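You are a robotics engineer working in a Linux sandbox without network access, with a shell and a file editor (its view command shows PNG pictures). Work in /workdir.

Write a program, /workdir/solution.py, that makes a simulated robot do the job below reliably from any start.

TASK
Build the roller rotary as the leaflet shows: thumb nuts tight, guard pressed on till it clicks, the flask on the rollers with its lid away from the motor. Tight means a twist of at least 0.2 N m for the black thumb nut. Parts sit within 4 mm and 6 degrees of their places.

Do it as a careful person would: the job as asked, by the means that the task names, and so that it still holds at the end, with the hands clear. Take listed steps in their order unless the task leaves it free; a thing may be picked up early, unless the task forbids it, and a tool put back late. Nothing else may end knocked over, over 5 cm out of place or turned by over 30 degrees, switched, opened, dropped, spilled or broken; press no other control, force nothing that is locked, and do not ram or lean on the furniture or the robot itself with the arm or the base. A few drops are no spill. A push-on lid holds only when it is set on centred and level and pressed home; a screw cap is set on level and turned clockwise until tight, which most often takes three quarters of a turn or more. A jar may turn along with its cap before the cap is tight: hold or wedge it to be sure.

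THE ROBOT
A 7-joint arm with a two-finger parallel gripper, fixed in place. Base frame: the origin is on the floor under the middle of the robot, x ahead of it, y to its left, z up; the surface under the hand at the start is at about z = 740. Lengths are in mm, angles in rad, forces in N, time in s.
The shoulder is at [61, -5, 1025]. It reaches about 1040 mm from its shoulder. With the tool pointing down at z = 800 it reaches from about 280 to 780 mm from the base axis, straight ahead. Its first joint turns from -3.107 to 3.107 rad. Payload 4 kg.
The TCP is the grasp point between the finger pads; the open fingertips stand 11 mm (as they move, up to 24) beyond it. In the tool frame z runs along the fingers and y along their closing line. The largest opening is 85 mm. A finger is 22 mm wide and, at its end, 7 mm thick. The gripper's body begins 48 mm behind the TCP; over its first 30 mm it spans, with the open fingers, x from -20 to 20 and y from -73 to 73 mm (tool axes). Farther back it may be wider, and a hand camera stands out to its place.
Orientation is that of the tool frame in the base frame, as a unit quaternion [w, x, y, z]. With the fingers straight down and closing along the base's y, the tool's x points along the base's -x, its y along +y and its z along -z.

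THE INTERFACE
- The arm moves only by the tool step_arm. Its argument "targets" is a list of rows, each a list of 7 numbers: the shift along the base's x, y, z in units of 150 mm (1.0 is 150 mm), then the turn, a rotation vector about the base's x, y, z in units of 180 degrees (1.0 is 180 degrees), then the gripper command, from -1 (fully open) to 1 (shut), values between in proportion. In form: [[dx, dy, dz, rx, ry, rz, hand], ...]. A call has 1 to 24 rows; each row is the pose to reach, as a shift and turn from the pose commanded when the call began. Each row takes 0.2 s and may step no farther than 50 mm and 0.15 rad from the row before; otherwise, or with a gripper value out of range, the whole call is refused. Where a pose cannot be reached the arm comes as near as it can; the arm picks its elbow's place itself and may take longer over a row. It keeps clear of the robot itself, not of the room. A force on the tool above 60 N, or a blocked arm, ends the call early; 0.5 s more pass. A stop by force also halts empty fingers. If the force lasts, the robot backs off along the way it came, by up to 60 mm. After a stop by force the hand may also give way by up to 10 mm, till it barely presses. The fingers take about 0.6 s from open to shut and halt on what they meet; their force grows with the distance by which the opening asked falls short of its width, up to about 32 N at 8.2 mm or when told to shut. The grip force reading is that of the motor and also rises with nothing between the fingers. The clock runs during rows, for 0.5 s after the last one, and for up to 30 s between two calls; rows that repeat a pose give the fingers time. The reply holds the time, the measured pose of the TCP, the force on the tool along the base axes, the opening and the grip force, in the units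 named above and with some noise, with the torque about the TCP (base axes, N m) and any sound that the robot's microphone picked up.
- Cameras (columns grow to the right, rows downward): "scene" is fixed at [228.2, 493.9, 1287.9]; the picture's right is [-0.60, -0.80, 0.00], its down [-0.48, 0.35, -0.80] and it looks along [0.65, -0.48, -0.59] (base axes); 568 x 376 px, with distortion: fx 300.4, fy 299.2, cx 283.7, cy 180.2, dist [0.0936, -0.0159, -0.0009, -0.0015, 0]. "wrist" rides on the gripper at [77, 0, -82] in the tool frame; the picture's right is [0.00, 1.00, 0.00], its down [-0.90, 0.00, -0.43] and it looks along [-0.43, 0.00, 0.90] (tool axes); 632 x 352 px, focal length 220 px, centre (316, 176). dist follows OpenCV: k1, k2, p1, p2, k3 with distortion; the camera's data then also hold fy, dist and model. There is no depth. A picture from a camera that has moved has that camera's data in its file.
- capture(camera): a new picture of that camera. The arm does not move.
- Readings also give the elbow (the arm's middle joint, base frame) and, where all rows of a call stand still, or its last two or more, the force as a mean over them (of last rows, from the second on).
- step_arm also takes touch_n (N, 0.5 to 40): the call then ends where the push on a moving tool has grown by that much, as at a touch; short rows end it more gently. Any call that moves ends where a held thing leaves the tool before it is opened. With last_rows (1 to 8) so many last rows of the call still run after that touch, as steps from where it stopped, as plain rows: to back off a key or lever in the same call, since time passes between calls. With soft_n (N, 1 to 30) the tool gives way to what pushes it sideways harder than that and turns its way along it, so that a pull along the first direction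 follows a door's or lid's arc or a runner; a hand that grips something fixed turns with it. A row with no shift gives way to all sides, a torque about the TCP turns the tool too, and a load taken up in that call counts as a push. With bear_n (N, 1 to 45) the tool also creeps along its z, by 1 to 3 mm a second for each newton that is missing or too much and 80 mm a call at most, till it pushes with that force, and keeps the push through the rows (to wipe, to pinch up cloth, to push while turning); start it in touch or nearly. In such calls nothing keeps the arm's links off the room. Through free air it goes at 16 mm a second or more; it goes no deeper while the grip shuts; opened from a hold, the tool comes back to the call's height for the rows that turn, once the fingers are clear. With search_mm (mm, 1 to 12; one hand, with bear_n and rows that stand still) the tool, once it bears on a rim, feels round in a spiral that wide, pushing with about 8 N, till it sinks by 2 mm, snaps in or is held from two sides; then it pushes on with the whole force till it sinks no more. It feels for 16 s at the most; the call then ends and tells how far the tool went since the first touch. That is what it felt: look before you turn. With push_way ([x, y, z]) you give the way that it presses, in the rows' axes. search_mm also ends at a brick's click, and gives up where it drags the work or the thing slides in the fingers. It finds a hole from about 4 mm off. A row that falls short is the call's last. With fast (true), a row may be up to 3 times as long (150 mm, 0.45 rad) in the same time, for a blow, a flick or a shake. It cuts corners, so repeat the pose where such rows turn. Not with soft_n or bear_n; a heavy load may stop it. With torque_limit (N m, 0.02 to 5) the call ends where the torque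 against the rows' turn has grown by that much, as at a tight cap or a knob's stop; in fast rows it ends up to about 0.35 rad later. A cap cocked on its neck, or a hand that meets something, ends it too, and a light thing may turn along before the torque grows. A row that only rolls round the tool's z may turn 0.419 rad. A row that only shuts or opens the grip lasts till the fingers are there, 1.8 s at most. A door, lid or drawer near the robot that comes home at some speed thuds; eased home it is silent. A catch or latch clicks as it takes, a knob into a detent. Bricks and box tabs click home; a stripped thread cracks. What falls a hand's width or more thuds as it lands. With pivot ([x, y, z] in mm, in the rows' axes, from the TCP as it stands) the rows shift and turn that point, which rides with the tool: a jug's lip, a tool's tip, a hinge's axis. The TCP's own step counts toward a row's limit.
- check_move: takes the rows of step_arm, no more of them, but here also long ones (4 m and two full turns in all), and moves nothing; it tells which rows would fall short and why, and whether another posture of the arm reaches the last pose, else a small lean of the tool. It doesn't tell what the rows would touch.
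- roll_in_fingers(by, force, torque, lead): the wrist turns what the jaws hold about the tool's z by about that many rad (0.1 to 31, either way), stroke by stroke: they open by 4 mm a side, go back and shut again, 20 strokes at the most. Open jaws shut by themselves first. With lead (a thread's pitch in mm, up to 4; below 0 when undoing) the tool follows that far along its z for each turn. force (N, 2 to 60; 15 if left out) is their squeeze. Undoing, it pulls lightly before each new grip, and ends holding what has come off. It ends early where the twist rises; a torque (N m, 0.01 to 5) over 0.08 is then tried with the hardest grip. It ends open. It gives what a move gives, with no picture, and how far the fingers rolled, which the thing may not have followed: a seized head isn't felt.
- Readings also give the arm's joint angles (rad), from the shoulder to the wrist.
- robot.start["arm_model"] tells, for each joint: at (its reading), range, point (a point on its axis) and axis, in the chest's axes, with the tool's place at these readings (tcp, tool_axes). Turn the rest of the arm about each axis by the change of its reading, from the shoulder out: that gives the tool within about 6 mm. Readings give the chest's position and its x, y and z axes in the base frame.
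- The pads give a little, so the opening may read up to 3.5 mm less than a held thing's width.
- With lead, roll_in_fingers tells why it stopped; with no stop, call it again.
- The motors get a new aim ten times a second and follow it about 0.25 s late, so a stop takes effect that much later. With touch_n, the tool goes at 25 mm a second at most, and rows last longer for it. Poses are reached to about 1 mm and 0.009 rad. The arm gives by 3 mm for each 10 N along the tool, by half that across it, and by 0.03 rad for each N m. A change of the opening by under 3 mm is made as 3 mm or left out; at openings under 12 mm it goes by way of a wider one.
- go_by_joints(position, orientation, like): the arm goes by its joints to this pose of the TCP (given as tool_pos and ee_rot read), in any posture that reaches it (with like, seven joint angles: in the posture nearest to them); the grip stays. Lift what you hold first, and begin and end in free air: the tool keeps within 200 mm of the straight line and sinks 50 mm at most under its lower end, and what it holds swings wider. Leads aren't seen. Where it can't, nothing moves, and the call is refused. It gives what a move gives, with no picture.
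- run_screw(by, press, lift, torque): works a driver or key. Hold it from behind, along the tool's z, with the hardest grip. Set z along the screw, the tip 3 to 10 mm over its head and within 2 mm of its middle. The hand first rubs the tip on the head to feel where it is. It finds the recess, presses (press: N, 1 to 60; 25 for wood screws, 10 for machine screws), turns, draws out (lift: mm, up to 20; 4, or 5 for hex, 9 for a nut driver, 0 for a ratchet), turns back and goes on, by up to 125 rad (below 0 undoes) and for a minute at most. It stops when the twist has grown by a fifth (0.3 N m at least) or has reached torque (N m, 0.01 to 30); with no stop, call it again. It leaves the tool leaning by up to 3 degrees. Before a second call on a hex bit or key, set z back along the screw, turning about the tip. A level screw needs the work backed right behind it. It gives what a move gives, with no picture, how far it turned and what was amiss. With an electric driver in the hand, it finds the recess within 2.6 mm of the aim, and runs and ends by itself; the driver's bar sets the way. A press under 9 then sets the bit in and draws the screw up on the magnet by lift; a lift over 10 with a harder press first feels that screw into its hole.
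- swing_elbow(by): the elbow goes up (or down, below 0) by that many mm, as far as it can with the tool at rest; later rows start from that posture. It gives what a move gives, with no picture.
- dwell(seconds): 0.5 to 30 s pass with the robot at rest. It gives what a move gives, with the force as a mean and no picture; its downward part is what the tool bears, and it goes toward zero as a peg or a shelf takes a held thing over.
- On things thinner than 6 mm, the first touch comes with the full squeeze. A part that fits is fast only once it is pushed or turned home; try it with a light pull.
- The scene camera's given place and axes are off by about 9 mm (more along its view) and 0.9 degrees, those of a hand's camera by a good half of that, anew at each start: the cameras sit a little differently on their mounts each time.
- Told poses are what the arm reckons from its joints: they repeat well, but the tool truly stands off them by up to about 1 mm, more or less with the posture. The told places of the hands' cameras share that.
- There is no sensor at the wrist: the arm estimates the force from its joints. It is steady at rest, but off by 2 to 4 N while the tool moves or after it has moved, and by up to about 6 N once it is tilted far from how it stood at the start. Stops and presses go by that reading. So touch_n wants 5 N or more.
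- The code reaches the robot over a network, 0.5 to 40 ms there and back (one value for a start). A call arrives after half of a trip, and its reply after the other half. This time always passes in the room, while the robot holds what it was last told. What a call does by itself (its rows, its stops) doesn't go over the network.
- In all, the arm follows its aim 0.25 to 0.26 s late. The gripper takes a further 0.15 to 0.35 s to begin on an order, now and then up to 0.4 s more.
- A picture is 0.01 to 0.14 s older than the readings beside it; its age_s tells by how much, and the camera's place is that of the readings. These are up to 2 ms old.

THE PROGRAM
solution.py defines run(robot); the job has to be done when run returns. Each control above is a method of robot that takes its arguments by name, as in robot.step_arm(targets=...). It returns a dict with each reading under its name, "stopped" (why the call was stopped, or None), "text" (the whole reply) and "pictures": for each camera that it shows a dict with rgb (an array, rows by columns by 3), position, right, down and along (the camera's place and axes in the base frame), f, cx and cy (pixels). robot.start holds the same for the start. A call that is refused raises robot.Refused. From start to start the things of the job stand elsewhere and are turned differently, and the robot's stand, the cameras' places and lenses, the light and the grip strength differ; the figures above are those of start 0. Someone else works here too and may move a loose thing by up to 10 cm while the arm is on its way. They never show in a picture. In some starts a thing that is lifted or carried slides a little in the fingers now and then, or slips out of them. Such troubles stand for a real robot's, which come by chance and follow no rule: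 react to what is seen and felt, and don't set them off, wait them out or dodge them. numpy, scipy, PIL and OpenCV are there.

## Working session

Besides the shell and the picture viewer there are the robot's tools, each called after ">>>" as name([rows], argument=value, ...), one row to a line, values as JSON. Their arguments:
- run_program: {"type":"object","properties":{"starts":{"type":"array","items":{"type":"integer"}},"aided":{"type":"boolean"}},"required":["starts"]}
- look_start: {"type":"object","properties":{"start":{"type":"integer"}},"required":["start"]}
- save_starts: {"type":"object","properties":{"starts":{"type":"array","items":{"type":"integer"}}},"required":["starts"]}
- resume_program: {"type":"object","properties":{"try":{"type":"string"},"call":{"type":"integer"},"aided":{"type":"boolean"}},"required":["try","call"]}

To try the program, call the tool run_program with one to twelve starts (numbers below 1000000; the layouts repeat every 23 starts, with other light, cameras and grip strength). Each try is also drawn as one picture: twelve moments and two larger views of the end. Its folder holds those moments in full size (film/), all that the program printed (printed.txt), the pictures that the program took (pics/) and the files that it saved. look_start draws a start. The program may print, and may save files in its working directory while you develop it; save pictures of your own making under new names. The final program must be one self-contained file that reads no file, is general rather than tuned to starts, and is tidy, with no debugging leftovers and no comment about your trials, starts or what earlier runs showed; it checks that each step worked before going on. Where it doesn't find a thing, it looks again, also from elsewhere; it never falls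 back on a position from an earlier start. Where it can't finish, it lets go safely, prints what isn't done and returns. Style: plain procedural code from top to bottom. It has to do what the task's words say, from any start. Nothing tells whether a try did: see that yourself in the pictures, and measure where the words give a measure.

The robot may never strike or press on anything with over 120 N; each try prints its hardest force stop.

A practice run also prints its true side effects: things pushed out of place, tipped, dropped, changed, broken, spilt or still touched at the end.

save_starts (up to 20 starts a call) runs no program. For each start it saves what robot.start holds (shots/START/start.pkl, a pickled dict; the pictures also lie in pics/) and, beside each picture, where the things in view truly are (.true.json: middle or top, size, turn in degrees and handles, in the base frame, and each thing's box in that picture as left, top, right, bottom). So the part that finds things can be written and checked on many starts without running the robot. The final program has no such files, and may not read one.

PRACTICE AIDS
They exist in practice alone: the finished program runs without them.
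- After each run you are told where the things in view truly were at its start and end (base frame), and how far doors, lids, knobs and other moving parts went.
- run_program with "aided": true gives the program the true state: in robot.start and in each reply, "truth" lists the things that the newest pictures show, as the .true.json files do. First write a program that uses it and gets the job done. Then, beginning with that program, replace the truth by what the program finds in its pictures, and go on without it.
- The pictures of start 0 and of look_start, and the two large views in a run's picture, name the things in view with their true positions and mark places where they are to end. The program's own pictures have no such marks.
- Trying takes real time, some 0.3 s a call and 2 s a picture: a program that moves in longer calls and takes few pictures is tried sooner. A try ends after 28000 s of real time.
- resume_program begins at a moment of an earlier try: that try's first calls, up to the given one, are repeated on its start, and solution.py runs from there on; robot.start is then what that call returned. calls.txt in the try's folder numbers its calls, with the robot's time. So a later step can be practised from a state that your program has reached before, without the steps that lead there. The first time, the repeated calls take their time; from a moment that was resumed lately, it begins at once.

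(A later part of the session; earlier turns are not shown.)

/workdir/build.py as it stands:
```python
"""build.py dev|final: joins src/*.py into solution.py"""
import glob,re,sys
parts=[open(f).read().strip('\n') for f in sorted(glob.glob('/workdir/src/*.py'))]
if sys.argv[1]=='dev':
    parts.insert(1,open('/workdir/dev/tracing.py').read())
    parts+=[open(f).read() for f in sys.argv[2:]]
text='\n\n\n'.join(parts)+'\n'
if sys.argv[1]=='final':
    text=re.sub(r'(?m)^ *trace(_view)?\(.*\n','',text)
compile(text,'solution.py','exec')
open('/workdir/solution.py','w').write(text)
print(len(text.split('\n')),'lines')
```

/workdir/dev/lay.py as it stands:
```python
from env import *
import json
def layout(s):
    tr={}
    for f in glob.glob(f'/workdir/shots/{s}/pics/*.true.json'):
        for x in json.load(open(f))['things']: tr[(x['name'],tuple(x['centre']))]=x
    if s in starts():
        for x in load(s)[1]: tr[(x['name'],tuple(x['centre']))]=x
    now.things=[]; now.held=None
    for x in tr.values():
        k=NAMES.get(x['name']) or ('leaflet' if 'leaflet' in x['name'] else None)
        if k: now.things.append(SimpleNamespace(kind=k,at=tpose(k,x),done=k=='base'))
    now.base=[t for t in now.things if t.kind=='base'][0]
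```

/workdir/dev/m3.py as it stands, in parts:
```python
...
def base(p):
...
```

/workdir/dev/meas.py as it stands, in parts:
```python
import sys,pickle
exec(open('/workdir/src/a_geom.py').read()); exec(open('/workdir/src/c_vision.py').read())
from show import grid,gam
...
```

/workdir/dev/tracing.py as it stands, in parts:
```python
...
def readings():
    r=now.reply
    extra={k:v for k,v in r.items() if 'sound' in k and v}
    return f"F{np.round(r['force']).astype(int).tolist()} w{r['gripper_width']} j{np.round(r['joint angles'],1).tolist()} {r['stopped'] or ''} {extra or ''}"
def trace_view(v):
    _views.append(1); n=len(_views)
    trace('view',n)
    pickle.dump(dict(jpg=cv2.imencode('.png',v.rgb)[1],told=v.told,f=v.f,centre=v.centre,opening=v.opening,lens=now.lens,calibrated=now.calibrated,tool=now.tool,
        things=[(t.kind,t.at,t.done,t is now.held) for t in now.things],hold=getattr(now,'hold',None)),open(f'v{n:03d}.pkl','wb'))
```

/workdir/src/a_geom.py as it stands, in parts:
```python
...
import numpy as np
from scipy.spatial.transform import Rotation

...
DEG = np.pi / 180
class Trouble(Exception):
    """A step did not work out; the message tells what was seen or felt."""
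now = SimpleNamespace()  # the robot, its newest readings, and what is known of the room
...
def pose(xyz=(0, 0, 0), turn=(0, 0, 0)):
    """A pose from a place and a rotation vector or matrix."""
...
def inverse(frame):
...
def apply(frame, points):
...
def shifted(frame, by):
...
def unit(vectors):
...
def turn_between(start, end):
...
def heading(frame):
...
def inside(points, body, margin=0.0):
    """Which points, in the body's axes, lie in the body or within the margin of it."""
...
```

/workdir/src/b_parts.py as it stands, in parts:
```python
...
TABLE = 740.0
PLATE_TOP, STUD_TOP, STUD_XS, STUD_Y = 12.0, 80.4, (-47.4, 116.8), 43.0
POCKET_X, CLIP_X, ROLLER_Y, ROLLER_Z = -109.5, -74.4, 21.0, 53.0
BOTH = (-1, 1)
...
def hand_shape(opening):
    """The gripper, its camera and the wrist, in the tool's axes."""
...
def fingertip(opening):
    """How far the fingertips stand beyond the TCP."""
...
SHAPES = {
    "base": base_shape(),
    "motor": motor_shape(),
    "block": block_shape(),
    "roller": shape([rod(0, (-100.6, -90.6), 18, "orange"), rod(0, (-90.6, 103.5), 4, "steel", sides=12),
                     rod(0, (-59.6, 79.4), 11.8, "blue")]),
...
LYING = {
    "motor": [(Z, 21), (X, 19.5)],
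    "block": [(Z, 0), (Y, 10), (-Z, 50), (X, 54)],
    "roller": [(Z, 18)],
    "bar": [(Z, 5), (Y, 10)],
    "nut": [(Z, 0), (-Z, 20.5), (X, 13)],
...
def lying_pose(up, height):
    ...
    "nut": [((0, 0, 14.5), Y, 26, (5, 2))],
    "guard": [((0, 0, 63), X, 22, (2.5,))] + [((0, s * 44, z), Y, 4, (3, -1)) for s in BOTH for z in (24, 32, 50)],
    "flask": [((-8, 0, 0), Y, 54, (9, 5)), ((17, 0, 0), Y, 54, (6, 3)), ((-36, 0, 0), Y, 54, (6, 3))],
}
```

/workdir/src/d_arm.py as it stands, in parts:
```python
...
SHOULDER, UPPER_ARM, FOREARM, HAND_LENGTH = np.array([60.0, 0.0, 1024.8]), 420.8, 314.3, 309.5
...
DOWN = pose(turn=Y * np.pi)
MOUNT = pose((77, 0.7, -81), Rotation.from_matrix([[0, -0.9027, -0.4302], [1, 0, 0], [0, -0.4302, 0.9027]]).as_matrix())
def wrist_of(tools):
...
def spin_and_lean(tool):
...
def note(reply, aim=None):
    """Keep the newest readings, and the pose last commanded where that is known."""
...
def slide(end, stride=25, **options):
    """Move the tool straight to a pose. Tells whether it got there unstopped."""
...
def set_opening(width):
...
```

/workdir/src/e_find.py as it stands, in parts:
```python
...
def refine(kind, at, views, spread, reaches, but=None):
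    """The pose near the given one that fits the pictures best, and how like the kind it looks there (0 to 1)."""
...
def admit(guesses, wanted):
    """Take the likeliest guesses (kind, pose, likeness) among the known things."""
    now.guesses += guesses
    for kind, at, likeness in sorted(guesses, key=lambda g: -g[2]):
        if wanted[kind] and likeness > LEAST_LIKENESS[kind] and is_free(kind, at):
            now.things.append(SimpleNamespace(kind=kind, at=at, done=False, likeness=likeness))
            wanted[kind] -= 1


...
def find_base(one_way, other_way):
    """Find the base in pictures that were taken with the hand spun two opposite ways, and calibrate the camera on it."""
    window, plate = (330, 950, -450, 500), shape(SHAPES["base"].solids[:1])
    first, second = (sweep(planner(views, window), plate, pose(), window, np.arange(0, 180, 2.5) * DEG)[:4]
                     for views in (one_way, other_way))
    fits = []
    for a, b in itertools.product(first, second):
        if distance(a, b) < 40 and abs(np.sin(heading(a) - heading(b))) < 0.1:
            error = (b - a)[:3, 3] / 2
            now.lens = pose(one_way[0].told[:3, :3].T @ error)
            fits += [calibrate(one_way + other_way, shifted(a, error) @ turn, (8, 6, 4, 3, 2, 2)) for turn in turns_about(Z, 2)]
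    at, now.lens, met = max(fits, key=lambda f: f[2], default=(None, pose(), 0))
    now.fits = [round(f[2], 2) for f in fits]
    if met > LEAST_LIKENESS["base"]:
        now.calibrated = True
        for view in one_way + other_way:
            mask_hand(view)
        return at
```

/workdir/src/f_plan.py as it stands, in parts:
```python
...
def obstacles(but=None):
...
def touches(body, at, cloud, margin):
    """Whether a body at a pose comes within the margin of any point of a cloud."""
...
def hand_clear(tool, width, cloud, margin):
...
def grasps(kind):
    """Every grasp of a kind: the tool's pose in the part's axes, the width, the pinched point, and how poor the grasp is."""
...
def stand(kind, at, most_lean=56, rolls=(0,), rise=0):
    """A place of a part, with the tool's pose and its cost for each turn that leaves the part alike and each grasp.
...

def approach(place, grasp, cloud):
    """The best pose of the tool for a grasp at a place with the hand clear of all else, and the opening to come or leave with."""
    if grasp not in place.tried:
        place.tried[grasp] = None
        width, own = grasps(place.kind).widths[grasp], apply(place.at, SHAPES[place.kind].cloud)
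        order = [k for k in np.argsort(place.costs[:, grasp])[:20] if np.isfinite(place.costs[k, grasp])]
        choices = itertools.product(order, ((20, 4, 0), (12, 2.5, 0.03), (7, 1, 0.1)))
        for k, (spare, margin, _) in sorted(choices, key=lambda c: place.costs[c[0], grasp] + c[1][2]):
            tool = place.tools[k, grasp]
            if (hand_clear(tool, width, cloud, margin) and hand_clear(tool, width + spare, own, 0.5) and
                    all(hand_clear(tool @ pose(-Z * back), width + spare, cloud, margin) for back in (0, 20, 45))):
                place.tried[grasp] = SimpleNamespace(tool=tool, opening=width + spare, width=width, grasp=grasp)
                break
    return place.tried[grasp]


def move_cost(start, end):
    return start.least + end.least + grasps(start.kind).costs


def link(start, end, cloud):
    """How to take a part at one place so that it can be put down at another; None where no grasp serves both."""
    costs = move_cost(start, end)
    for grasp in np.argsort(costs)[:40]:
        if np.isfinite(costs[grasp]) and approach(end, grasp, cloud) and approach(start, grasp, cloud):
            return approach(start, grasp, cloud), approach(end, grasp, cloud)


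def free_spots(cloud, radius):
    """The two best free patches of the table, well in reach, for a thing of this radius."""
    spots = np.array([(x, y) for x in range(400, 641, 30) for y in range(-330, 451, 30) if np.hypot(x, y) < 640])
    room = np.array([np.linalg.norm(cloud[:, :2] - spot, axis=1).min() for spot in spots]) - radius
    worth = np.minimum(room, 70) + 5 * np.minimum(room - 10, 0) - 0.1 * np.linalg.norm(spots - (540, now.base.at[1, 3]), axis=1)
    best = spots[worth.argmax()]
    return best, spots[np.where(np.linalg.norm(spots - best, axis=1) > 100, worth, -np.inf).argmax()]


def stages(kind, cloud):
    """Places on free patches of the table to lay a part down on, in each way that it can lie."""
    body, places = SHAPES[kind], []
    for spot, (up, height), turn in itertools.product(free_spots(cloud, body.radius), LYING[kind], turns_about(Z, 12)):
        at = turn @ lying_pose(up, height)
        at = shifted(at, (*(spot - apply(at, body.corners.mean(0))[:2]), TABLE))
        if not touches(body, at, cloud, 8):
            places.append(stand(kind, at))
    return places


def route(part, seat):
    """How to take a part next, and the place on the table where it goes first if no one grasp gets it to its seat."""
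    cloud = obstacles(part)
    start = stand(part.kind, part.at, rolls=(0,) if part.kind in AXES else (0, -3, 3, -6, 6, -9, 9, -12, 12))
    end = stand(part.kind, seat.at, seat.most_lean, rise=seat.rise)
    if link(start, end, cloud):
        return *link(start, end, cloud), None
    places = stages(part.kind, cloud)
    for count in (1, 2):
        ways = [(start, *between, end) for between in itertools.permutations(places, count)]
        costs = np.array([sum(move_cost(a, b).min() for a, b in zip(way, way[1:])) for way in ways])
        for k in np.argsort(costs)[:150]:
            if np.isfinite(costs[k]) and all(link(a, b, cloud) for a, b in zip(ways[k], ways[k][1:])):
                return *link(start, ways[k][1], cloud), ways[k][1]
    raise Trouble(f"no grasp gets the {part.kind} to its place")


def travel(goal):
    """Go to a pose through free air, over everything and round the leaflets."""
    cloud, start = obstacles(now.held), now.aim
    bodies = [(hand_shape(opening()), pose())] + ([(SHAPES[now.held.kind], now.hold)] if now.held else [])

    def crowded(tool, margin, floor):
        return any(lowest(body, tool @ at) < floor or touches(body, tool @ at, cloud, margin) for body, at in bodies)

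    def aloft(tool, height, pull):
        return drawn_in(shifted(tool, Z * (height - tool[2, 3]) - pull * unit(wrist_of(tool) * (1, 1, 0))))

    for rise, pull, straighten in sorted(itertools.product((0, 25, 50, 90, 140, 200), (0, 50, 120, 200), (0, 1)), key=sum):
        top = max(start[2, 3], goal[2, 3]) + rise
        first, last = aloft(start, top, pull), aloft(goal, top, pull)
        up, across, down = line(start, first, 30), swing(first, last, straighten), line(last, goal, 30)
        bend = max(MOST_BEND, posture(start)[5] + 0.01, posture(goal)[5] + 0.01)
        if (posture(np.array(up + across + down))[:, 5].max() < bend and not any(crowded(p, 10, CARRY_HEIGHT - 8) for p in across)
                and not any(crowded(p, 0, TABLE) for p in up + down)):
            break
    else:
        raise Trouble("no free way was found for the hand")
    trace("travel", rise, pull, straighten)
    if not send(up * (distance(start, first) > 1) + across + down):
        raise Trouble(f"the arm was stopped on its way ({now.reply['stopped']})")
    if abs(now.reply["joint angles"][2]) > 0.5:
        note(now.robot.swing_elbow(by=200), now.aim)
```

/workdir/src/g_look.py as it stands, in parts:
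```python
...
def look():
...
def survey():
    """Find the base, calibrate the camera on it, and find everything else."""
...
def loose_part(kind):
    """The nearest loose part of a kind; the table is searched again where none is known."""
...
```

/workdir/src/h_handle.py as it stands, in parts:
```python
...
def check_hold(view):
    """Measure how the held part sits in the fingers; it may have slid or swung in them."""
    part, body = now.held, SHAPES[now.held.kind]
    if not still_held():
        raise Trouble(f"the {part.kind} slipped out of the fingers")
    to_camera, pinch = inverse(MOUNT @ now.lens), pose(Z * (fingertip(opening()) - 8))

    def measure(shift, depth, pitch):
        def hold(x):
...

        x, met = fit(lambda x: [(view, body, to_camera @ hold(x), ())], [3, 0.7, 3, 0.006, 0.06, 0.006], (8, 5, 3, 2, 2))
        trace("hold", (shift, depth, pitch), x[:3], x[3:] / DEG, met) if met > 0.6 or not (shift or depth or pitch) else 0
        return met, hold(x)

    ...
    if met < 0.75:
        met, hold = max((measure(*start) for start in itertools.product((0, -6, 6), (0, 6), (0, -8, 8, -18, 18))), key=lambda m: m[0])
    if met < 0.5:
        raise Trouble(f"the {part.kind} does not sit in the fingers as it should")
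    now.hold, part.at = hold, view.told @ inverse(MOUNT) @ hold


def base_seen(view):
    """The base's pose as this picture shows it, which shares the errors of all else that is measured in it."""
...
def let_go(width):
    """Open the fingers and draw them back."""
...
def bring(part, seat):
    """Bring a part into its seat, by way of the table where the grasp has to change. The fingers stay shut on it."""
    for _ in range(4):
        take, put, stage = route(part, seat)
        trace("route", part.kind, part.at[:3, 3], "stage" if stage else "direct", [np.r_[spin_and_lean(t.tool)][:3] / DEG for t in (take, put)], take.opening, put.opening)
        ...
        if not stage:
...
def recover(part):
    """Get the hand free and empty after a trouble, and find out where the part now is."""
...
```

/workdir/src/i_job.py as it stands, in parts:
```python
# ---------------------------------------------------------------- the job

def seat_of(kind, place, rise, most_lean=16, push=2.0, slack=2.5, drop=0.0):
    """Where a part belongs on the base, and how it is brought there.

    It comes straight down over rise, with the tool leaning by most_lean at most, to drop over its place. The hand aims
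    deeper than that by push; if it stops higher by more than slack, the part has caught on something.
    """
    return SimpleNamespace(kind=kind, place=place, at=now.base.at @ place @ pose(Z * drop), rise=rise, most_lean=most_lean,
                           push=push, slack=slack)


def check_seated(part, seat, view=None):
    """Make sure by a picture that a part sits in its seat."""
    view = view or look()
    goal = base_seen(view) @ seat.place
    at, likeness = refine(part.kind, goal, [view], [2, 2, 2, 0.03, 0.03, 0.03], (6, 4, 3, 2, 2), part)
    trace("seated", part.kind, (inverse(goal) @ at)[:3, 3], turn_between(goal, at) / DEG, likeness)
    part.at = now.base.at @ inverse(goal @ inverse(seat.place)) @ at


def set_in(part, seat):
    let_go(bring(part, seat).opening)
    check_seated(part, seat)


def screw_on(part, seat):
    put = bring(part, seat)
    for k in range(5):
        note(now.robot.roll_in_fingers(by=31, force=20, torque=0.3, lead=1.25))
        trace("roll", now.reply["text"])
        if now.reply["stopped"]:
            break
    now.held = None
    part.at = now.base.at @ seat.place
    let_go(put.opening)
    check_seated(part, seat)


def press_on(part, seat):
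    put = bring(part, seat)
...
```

```bash
cd /workdir && python - <<'E'
p='src/b_parts.py'; s=open(p).read()
s=s.replace('''((17, 0, 0), Y, 54, (6, 3)), ((-36, 0, 0), Y, 54, (6, 3))],''','''((17, 0, 0), Y, 54, (6, 3, 1)), ((-36, 0, 0), Y, 54, (6, 3, 1)),
              ((23, 0, 0), Y, 54, (4, 2))],''')
open(p,'w').write(s)
p='src/f_plan.py'; s=open(p).read()
s=s.replace('''    for grasp in np.argsort(costs)[:40]:
        if np.isfinite(costs[grasp]) and approach(end, grasp, cloud) and approach(start, grasp, cloud):''','''    for grasp in np.argsort(costs)[:np.isfinite(costs).sum()]:
        if approach(start, grasp, cloud) and approach(end, grasp, cloud):''')
open(p,'w').write(s)
p='src/h_handle.py'; s=open(p).read()
s=s.replace('''        met, hold = max((measure(*start) for start in itertools.product((0, -6, 6), (0, 6), (0, -8, 8, -18, 18))), key=lambda m: m[0])
''','''        best = max((measure(*start) for start in itertools.product((0, -6, 6), (0, 6), (0, -8, 8, -18, 18))), key=lambda m: m[0])
        met, hold = best if best[0] > met + 0.06 else (met, hold)
''')
s=s.replace('''        trace("hold", (shift, depth, pitch), x[:3], x[3:] / DEG, met) if met > 0.6 or not (shift or depth or pitch) else 0
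''','''        trace("hold" if not (shift or depth or pitch) else "hold2", (shift, depth, pitch), x[:3], x[3:] / DEG, met)
''')
s=s.replace('''    now.hold, part.at = hold, view.told @ inverse(MOUNT) @ hold
''','''    trace("held", met, (hold - now.hold)[:3, 3], turn_between(now.hold, hold) / DEG)
    now.hold, part.at = hold, view.told @ inverse(MOUNT) @ hold
''')
open(p,'w').write(s)
open('src/i_job.py','w').write('''# ---------------------------------------------------------------- the job

NUT_TORQUE, NUT_PITCH, MOST_PRESS = 0.4, 1.25, 52


def seat_of(kind, place, rise, most_lean=16, push=2.0, slack=2.5, drop=0.0):
    """Where a part belongs on the base, and how it is brought there.

    It comes straight down over rise, with the tool leaning by most_lean at most, to drop over its place. The hand aims
    deeper than that by push; if it stops higher by more than slack, the part has caught on something.
    """
    return SimpleNamespace(kind=kind, place=place, at=now.base.at @ place @ pose(Z * drop), rise=rise, most_lean=most_lean,
                           push=push, slack=slack)


def nut_seat(x, y):
    """A nut's seat. On a stud at the edge of the arm's reach it is set on with the least lean that reaches."""
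    seat = seat_of("nut", pose((x, y, 72)), 9, 4.5, push=6, slack=4, drop=6.5)
    tip = apply(now.base.at, (x, y, STUD_TOP))
    for lean in np.arange(0, 4, 0.25) * DEG:
        at = pose(tip, np.cross(unit((tip - SHOULDER) * (1, 1, 0)), Z) * lean) @ pose(-tip) @ seat.at
        if np.linalg.norm(wrist_of(at @ pose(Z * (32 + seat.rise)) @ DOWN)) < UPPER_ARM + FOREARM - 4:
            break
    seat.at = at
    return seat


def check_seated(part, seat, view=None):
    """Make sure by a picture that a part sits in its seat."""
    view = view or look()
    goal = base_seen(view) @ seat.place
    at, likeness = refine(part.kind, goal, [view], [2, 2, 2, 0.03, 0.03, 0.03], (6, 4, 3, 2, 2), part)
    trace("seated", part.kind, (inverse(goal) @ at)[:3, 3], turn_between(goal, at) / DEG, likeness, truly(part.kind, seat.place))
    part.at = now.base.at @ seat.place


def set_in(part, seat):
    let_go(bring(part, seat).opening)
    check_seated(part, seat)


def screw_on(part, seat):
    put = bring(part, seat)
    start = now.tool[2, 3]
    for _ in range(6):
        note(now.robot.roll_in_fingers(by=31, force=20, torque=NUT_TORQUE, lead=NUT_PITCH))
        trace("roll", now.tool[2, 3] - start, now.reply["fingers rolled"], now.reply["strokes"], readings())
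        if now.reply["stopped"]:
            break
    let_go(put.opening)
    check_seated(part, seat)


def press_on(part, seat):
    let_go(bring(part, seat).opening)
    check_seated(part, seat)
    set_opening(0)
    top = apply(now.base.at @ seat.place, (0, 0, 66))
    tool = pose(top - now.aim[:3, 2] * fingertip(0), now.aim[:3, :3])
    slide(shifted(tool, 12 * Z))
    slide(shifted(tool, -5 * Z), 3, touch_n=6)
    for _ in range(20):
        if "snap" in str(now.reply.get("heard")) or np.linalg.norm(now.reply["force"]) > MOST_PRESS:
            break
        slide(shifted(now.aim, -2 * Z))
        trace("press", now.tool[2, 3] - tool[2, 3], readings())
    slide(shifted(tool, 50 * Z))
    set_opening(85)
    check_seated(part, seat)


def steps():
    """The leaflet's steps in their order: what is to be done, how, and where."""
    across = Z * 90 * DEG
    yield "the motor in its pocket", set_in, seat_of("motor", pose((POCKET_X, 0, PLATE_TOP + 21)), 16)
    for x in STUD_XS:
        yield "a bearing block on its studs", set_in, seat_of("block", pose((x, 0, PLATE_TOP), across), 74)
    for side in BOTH:
        yield "a roller in its notches", set_in, seat_of("roller", pose((24.7, side * ROLLER_Y, ROLLER_Z)), 22)
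    for x in STUD_XS:
        yield "a keeper bar on its studs", set_in, seat_of("bar", pose((x, 0, 67), across), 21, push=0, drop=3)
    for x, side in itertools.product(STUD_XS, BOTH):
        yield "a thumb nut tight", screw_on, nut_seat(x, side * STUD_Y)
    yield "the guard clicked on", press_on, seat_of("guard", pose((CLIP_X, 0, PLATE_TOP)), 76, 10, push=2, slack=2, drop=3)
    yield "the flask on the rollers", set_in, seat_of("flask", pose((34.8, 0, ROLLER_Z + 32.7)), 20, 45)


def do_step(how, seat):
    for tries_left in range(5, -1, -1):
        part = loose_part(seat.kind)
        try:
            how(part, seat)
            part.done = True
            return
        except Trouble as trouble:
            trace("TROUBLE", trouble)
            if not tries_left:
                raise
            print(f"Trying again: {trouble}.")
            recover(part)


def begin(robot):
    now.robot, now.grip, now.lens, now.calibrated, now.things, now.held = robot, -1.0, pose(), False, [], None
    note(robot.start)


def run(robot):
    begin(robot)
    survey()
    for what, how, seat in steps():
        do_step(how, seat)
''')
p='src/e_find.py'; s=open(p).read()
s=s.replace("    now.guesses += guesses\n","").replace("    now.fits = [round(f[2], 2) for f in fits]\n","").replace(", done=False, likeness=likeness))",", done=False))")
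s=s.replace('''            wanted[kind] -= 1
''','''            trace("admit", kind, at[:3, 3].round(), likeness)
            wanted[kind] -= 1
''')
open(p,'w').write(s)
p='dev/tracing.py'; s=open(p).read()
s=s.replace("if 'sound' in k and v","if 'heard' in k and v")
s+='''
_N={'drive motor':'motor','bearing block':'block','keeper bar':'bar','blue roller':'roller','steel flask':'flask','black thumb nut':'nut','wheel guard':'guard','rotary base':'base'}
_T={}
def truly(kind,place):
    tr=_T.get('last') or []
    b=[x for x in tr if _N.get(x['name'])=='base']; c=[x for x in tr if _N.get(x['name'])==kind]
    if not b or not c: return ''
    B=pose((*b[0]['centre'][:2],740),Z*b[0]['yaw']*DEG); mid=apply(place,(SHAPES[kind].corners.min(0)+SHAPES[kind].corners.max(0))/2)
    return 'TRUE',min((apply(inverse(B),x['centre'])-mid for x in c),key=np.linalg.norm).round(1).tolist()
'''
s=s.replace("    trace('view',n)\n","    trace('view',n,'call',_calls[0])\n")
s=s.replace("tool=now.tool,","tool=now.tool,truth=_T.get('last'),")
s+='''
_calls=[0]
class _Spy:
    def __init__(s,r): s._r=r; s.start=r.start; s.Refused=r.Refused
    def __getattr__(s,k):
        def f(**a):
            r=getattr(s._r,k)(**a); _calls[0]+=1
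            if k=='capture': _T['last']=r.get('truth')
            if r.get('heard'): trace('HEARD',r['heard'])
            return r
        return f
'''
open(p,'w').write(s)
p='build.py'; s=open(p).read()
s=s.replace("text='\\n\\n\\n'.join(parts)+'\\n'\n","text='\\n\\n\\n'.join(parts)+'\\n'\nif sys.argv[1]=='dev': text+='\\n_run=run\\ndef run(robot): _run(_Spy(robot))\\n'\n")
open(p,'w').write(s)
E
cat > dev/p1.py <<'E'
from lay import *
def trace(*a): pass
for s in [int(a) for a in sys.argv[1:]] or range(23):
    layout(s); B=now.base.at; out=[]; t0=time.time()
    for what,how,seat in steps():
        k=seat.kind
        c=[t for t in now.things if t.kind==k and not t.done]
        if not c: out.append(k+'?'); continue
        p=c[0]; o=''
        try:
            for n in range(4):
                take,put,st=route(p,seat)
                l=[np.linalg.norm(spin_and_lean(t.tool)[1])/DEG for t in (take,put)]
                o+=f'({l[0]:.0f}>{l[1]:.0f}{"!" if take.opening-take.width<10 else ""})' if max(l)>1 or st or take.opening-take.width<10 else ''
                if not st: break
                p.at=st.at
        except Trouble as e: o+='FAIL'+str(p.at[:3,3].round())+str(round(heading(p.at)/DEG))
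        p.at=B@seat.place; p.done=True
        if o: out.append(k+o)
    print(s,round(time.time()-t0,1),' '.join(out))
E
cd dev && python p1.py
```

```text
0 3.3 roller(0>0!) roller(5>0!) guard(45>45) flask(32>20)
1 3.0 roller(0>0!) roller(0>0!) guard(35>55) flask(15>15)
2 3.0 motor(0>0!) roller(5>0!) bar(5>5) guard(45>45)
3 3.0 roller(0>0!) roller(0>0!) guardFAIL[ 450. -331.  751.]-20
4 3.7 roller(7>5!) nut(0>2) nut(10>10) guard(35>55)(5>5) flask(40>5!)
5 5.4 roller(0>0!) roller(0>0!) guard(0>0)(45>45)
6 5.3 block(9>0) bar(9>0) guard(0>0)(45>45)
7 2.9 roller(0>0!) bar(5>5) guard(36>55) flask(25>5)
8 2.9 roller(0>0!) roller(0>0!) bar(10>5) guard(36>55)
9 3.0 roller(0>0!) guard(35>55)
10 5.4 roller(0>0!) roller(0>0!) bar(3>0) nut(0>2) guard(8>5)(45>45) flask(10>11)
11 3.1 roller(0>0!) roller(0>0!) guard(35>55) flask(5>0)
12 3.0 block(5>5) roller(5>0!) guard(40>50)
13 3.5 roller(0>0!) nut(10>10) guard(45>45) flask(27>10)
14 3.7 bar(8>5) nut(15>15) guard(45>45)(5>5) flask(16>5)
15 3.7 roller(5>0) nut(15>15) guard(45>45)(5>5) flask(5>5!)
16 2.9 guard(36>55)
17 5.3 motor(0>0!) roller(5>0) guard(0>0)(35>55) flask(14>10)
18 2.9 roller(0>0!) roller(0>0!) guard(45>45)
19 2.9 block(12>0) roller(0>0!) roller(0>0!) guard(45>45) flask(5>0)
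20 3.5 roller(5>0!) nut(5>5) guard(35>55) flask(35>5!)
21 5.8 roller(5>0) nut(15>15) guard(9>0)(45>45)
22 2.8 roller(10>0) guard(45>45) flask(18>10)
```

```bash
cd /workdir && python - <<'E'
p='src/f_plan.py'; s=open(p).read()
old=s[s.index('    places = stages(part.kind, cloud)'):s.index('    raise Trouble(f"no grasp gets')]
s=s.replace(old,'''    places = [start, end, *stages(part.kind, cloud)]
    cost = functools.cache(lambda a, b: move_cost(places[a], places[b]).min())
    move = functools.cache(lambda a, b: link(places[a], places[b], cloud))
    for count in (1, 2):
        ways = [list(itertools.pairwise((0, *between, 1))) for between in itertools.permutations(range(2, len(places)), count)]
        for total, way in sorted((sum(cost(*leg) for leg in way), way) for way in ways):
            if np.isfinite(total) and all(move(*leg) for leg in way):
                return *move(*way[0]), places[way[0][1]]
''')
open(p,'w').write(s)
E
cd dev && python p1.py 3 5 && cat > p2.py <<'E'
from lay import *
def trace(*a): pass
layout(0); B=now.base.at; S=list(steps())
rng=np.random.default_rng(int(sys.argv[2])); kind=sys.argv[1]
keep=[t for t in now.things if t.kind in('base','leaflet','rest')]
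for what,how,seat in S:
    if seat.kind==kind: break
    keep.append(SimpleNamespace(kind=seat.kind,at=B@seat.place,done=True))
for up,h in LYING[kind]:
  res=[]
  for n in range(int(sys.argv[3])):
    while 1:
        at=pose((rng.uniform(350,780),rng.uniform(-350,350),TABLE),Z*rng.uniform(0,7))@lying_pose(up,h); now.things=list(keep)
        if not touches(SHAPES[kind],at,obstacles(),25): break
    p=SimpleNamespace(kind=kind,at=at,done=False); now.things=keep+[p]; t0=time.time()
    try:
        for n in range(4):
            take,put,st=route(p,seat)
            if not st: break
            p.at=st.at
        res.append(f'{n}/{time.time()-t0:.0f}s')
    except Trouble: res.append(f'FAIL{n}{at[:2,3].round()}{time.time()-t0:.0f}s')
  print(kind,up,*res)
E
python p2.py guard 0 12
```

```text
3 3.1 roller(0>0!) roller(0>0!) guardFAIL[ 450. -331.  751.]-20
5 5.3 roller(0>0!) roller(0>0!) guard(0>0)(45>45)
guard [1. 0. 0.] 1/3s 2/5s 2/5s 2/5s 1/3s 1/2s 2/5s 1/2s 2/5s 2/5s 1/3s 1/3s
guard [0. 0. 1.] 0/0s 0/1s 0/0s 0/0s 0/0s 0/0s 0/0s 0/0s 0/1s 0/0s 0/0s 0/0s
guard [-1. -0. -0.] FAIL0[ 631. -158.]8s FAIL0[376. -83.]5s FAIL0[ 483. -161.]5s FAIL0[ 599. -214.]8s FAIL0[ 575. -288.]8s FAIL0[ 596. -346.]4s FAIL0[431. 121.]7s FAIL0[381.  -0.]6s FAIL0[426. -78.]6s FAIL0[ 662. -289.]5s FAIL0[ 382. -301.]6s FAIL0[ 640. -127.]9s
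guard [-0. -0. -1.] 2/5s 2/6s 2/5s 2/5s 2/5s FAIL0[ 652. -144.]3s FAIL0[ 595. -284.]2s FAIL0[382. -17.]3s FAIL0[ 501. -230.]2s 2/5s FAIL0[432. 254.]2s 2/7s
guard [0. 1. 0.] 1/3s 1/3s 2/5s 2/5s 2/5s 2/5s 2/5s 1/3s 1/3s 1/3s 1/3s 1/3s
```

```bash
cd /workdir && python - <<'E'
p='src/f_plan.py'; s=open(p).read()
old=s[s.index('    places = [start, end, *stages'):s.index('def travel')]
s=s.replace(old,'''    places = [start, end, *stages(part.kind, cloud)]
    costs = np.array([[1 + move_cost(a, b).min() for b in places] for a in places])
    while True:
        following = dijkstra(costs.T, indices=1, return_predecessors=True)[1]
        if following[0] < 0:
            raise Trouble(f"no grasp gets the {part.kind} to its place")
        here = 0
        while here != 1 and link(places[here], places[following[here]], cloud):
            here = following[here]
        if here == 1:
            return *link(start, places[following[0]], cloud), places[following[0]]
        for k in (here, following[here]):
            costs[k] = costs[:, k] = [1 + move_cost(places[k], other).min() for other in places]


''')
old=s[s.index('def approach'):s.index('def move_cost')]
s=s.replace(old,'''def approach(place, grasp, cloud):
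    """The best pose of the tool for a grasp at a place with the hand clear of all else, and the opening to come or leave with.

    A grasp that has no such pose is struck from the place's list.
    """
    if grasp in place.tried:
        return place.tried[grasp]
    width, own = grasps(place.kind).widths[grasp], apply(place.at, SHAPES[place.kind].cloud)
    order = [k for k in np.argsort(place.costs[:, grasp])[:20] if np.isfinite(place.costs[k, grasp])]
    choices = itertools.product(order, ((20, 4, 0), (12, 2.5, 0.03), (7, 1, 0.1)))
    for k, (spare, margin, _) in sorted(choices, key=lambda c: place.costs[c[0], grasp] + c[1][2]):
        tool = place.tools[k, grasp]
        if (hand_clear(tool, width + spare, own, 0.5) and hand_clear(tool, width, cloud, margin) and
                all(hand_clear(tool @ pose(-Z * back), width + spare, cloud, margin) for back in (0, 20, 45))):
            place.tried[grasp] = SimpleNamespace(tool=tool, opening=width + spare, width=width, grasp=grasp)
            return place.tried[grasp]
    place.least[grasp] = np.inf


''')
open(p,'w').write(s)
p='src/a_geom.py'; s=open(p).read()
s=s.replace("from scipy.spatial","from scipy.sparse.csgraph import dijkstra\nfrom scipy.spatial")
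open(p,'w').write(s)
p='src/b_parts.py'; s=open(p).read()
s=s.replace("for z in (24, 32, 50)]","for z in (24, 32, 50, 14)]")
open(p,'w').write(s)
E
sed -i 's/for n in range(4):/for n in range(7):/' dev/p2.py; cd dev && python p1.py 3 5; python p2.py guard 0 8
```

```text
3 4.0 roller(0>0!) roller(0>0!) guardFAIL[ 450. -331.  751.]-20
5 6.7 roller(0>0!) roller(0>0!) guard(0>0)(45>45)
guard [1. 0. 0.] 1/3s 2/6s 2/6s 2/6s 1/3s 1/3s 2/6s 1/3s
guard [0. 0. 1.] 0/0s 0/0s 0/0s 0/0s 0/0s 0/1s 0/0s 0/0s
guard [-1. -0. -0.] 3/10s 4/13s 4/13s 3/10s 3/10s 3/10s 3/10s 3/10s
guard [-0. -0. -1.] 3/9s 2/6s 2/6s 2/6s 3/9s 2/6s 2/6s 2/6s
guard [0. 1. 0.] 1/3s 1/3s 1/3s 2/6s 2/6s 1/3s 1/3s 1/3s
```

```bash
cd /workdir/dev && python - <<'E'
from lay import *
layout(3)
for t in now.things: print(t.kind,t.at[:3,3],round(heading(t.at)/DEG))
E
```

```text
base [625.  46. 740.] -92
motor [407.05  -1.05 761.  ] 5
block [515. 103. 740.] -101
bar [ 523. -109.  745.] -100
block [ 665. -336.  740.] 72
bar [ 667. -213.  745.] 152
roller [526. 423. 765.] -108
roller [585. 404. 765.] -108
flask [706. 350. 767.] 70
nut [727.  98. 740.] -14
nut [512.  -3. 740.] -41
nut [498. 228. 740.] -117
nut [ 446. -141.  740.] -153
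guard [ 450.01 -331.29  751.  ] -20
rest [590. 401. 740.] -108
leaflet [ 882. -470.  740.] -90
leaflet [881.  75. 740.] -91
```

```bash
cd /workdir/dev && python - <<'E'
from lay import *
layout(3); B=now.base.at
for what,how,seat in steps():
    p=[t for t in now.things if t.kind==seat.kind and not t.done][0]
    if seat.kind=='guard': break
    p.at=B@seat.place; p.done=True
cloud=obstacles(p); print(p.at)
st=stand('guard',p.at); en=stand('guard',seat.at,10,rise=76)
for pl in (st,en):
    print(np.isfinite(pl.least).sum(),sum(approach(pl,g,cloud) is not None for g in np.flatnonzero(np.isfinite(pl.least))))
print(free_spots(cloud,SHAPES['guard'].radius),len(stages('guard',cloud)))
g=grasps('guard')
for k in np.argsort(en.costs[0])[:3]:
    t=en.tools[0,k]; print(g.points[k],en.costs[0,k],[(hand_clear(t,22+s,cloud,m)) for s,m in ((0,1),(7,1),(12,2.5))])
    pts=apply(inverse(t),cloud); bad=inside(pts,hand_shape(29),1); print(apply(inverse(B),cloud[bad])[:5])
E
```

```text
[[   0.      0.34   -0.94  450.01]
 [  -0.      0.94    0.34 -331.29]
 [   1.      0.      0.    751.  ]
 [   0.      0.      0.      1.  ]]
223 204
99 3
(array([400,  60]), array([400, -60])) 120
[ 0  0 63] 0.0024385435864596942 [True, True, True]
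[]
[  0 -44  14] 0.013071804299355925 [False, False, False]
[[-57.3    1.49  72.  ]
 [-57.3   -4.48  72.  ]
 [-57.3  -10.46  72.  ]
 [-57.3  -16.44  72.  ]
 [-57.3  -22.42  72.  ]]
[  0 -44  14] 0.013071804299355925 [False, False, False]
[[-57.3    7.47  72.  ]
 [-57.3    1.49  72.  ]
 [-57.3   -4.48  72.  ]
 [-57.3  -10.46  72.  ]
 [-57.3  -16.44  72.  ]]
```

```bash
cd /workdir && python - <<'E'
p='src/f_plan.py'; s=open(p).read()
old=s[s.index('def free_spots'):s.index('def stages')]
s=s.replace(old,'''def free_spots(cloud, radius):
    """The best free patches of the table for a thing of this radius: one nearer to the robot and one farther, the better first."""
    spots = np.array([(x, y) for x in range(370, 671, 30) for y in range(-390, 481, 30) if 430 < np.hypot(x, y) < 680])
    room = np.array([np.linalg.norm(cloud[:, :2] - spot, axis=1).min() for spot in spots]) - radius
    worth = np.minimum(room, 70) + 5 * np.minimum(room - 10, 0) - 0.1 * np.linalg.norm(spots - (540, now.base.at[1, 3]), axis=1)
    best = [np.where((np.hypot(*spots.T) > 560) == far, worth, -np.inf).argmax() for far in (False, True)]
    return spots[sorted(best, key=lambda k: -worth[k])]


''')
open(p,'w').write(s)
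p='src/h_handle.py'; s=open(p).read()
s=s.replace('''    for _ in range(4):
        take, put, stage''','''    for _ in range(6):
        take, put, stage''')
open(p,'w').write(s)
E
cd dev; (python p1.py 0 1 2 3 4 5 6 7 8 9 10 11 > o1 & python p1.py 12 13 14 15 16 17 18 19 20 21 22 >o2; wait); cat o1 o2 | sed 's/roller([0-9>!]*) //g'; cd ..; python build.py dev
```

```text
0 4.2 guard(45>45!) flask(32>20)
1 4.1 guard(35>55) flask(15>15)
2 3.9 motor(0>0!) bar(5>5) guard(35>55)
3 7.3 guard(0>0)(45>45!)
4 4.7 nut(0>2) nut(10>10) guard(35>55)(5>5) flask(40>5!)
5 6.9 guard(0>0)(45>45!)
6 6.9 block(9>0) bar(9>0) guard(0>0)(35>55)
7 3.9 bar(5>5) guard(36>55) flask(25>5)
8 3.9 bar(10>5) guard(36>55)
9 3.8 guard(35>55)
10 7.0 bar(3>0) nut(0>2) guard(6>5)(45>45) flask(10>11)
11 3.8 guard(45>45) flask(5>0)
12 4.2 block(5>5) guard(40>50)
13 4.6 nut(10>10) guard(45>45) flask(27>10)
14 4.5 bar(8>5) nut(15>15) guard(45>45)(5>5) flask(16>5)
15 4.5 nut(15>15) guard(45>45)(5>5) flask(5>5!)
16 3.9 guard(36>55)
17 3.7 motor(0>0!) guard(35>55) flask(14>10)
18 3.8 guard(45>45)
19 3.8 block(12>0) guard(45>45!) flask(5>0)
20 4.4 nut(5>5) guard(35>55) flask(35>5!)
21 7.5 nut(15>15) guard(6>0)(45>45)
22 3.7 guard(45>45!) flask(18>10)
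1418 lines
```

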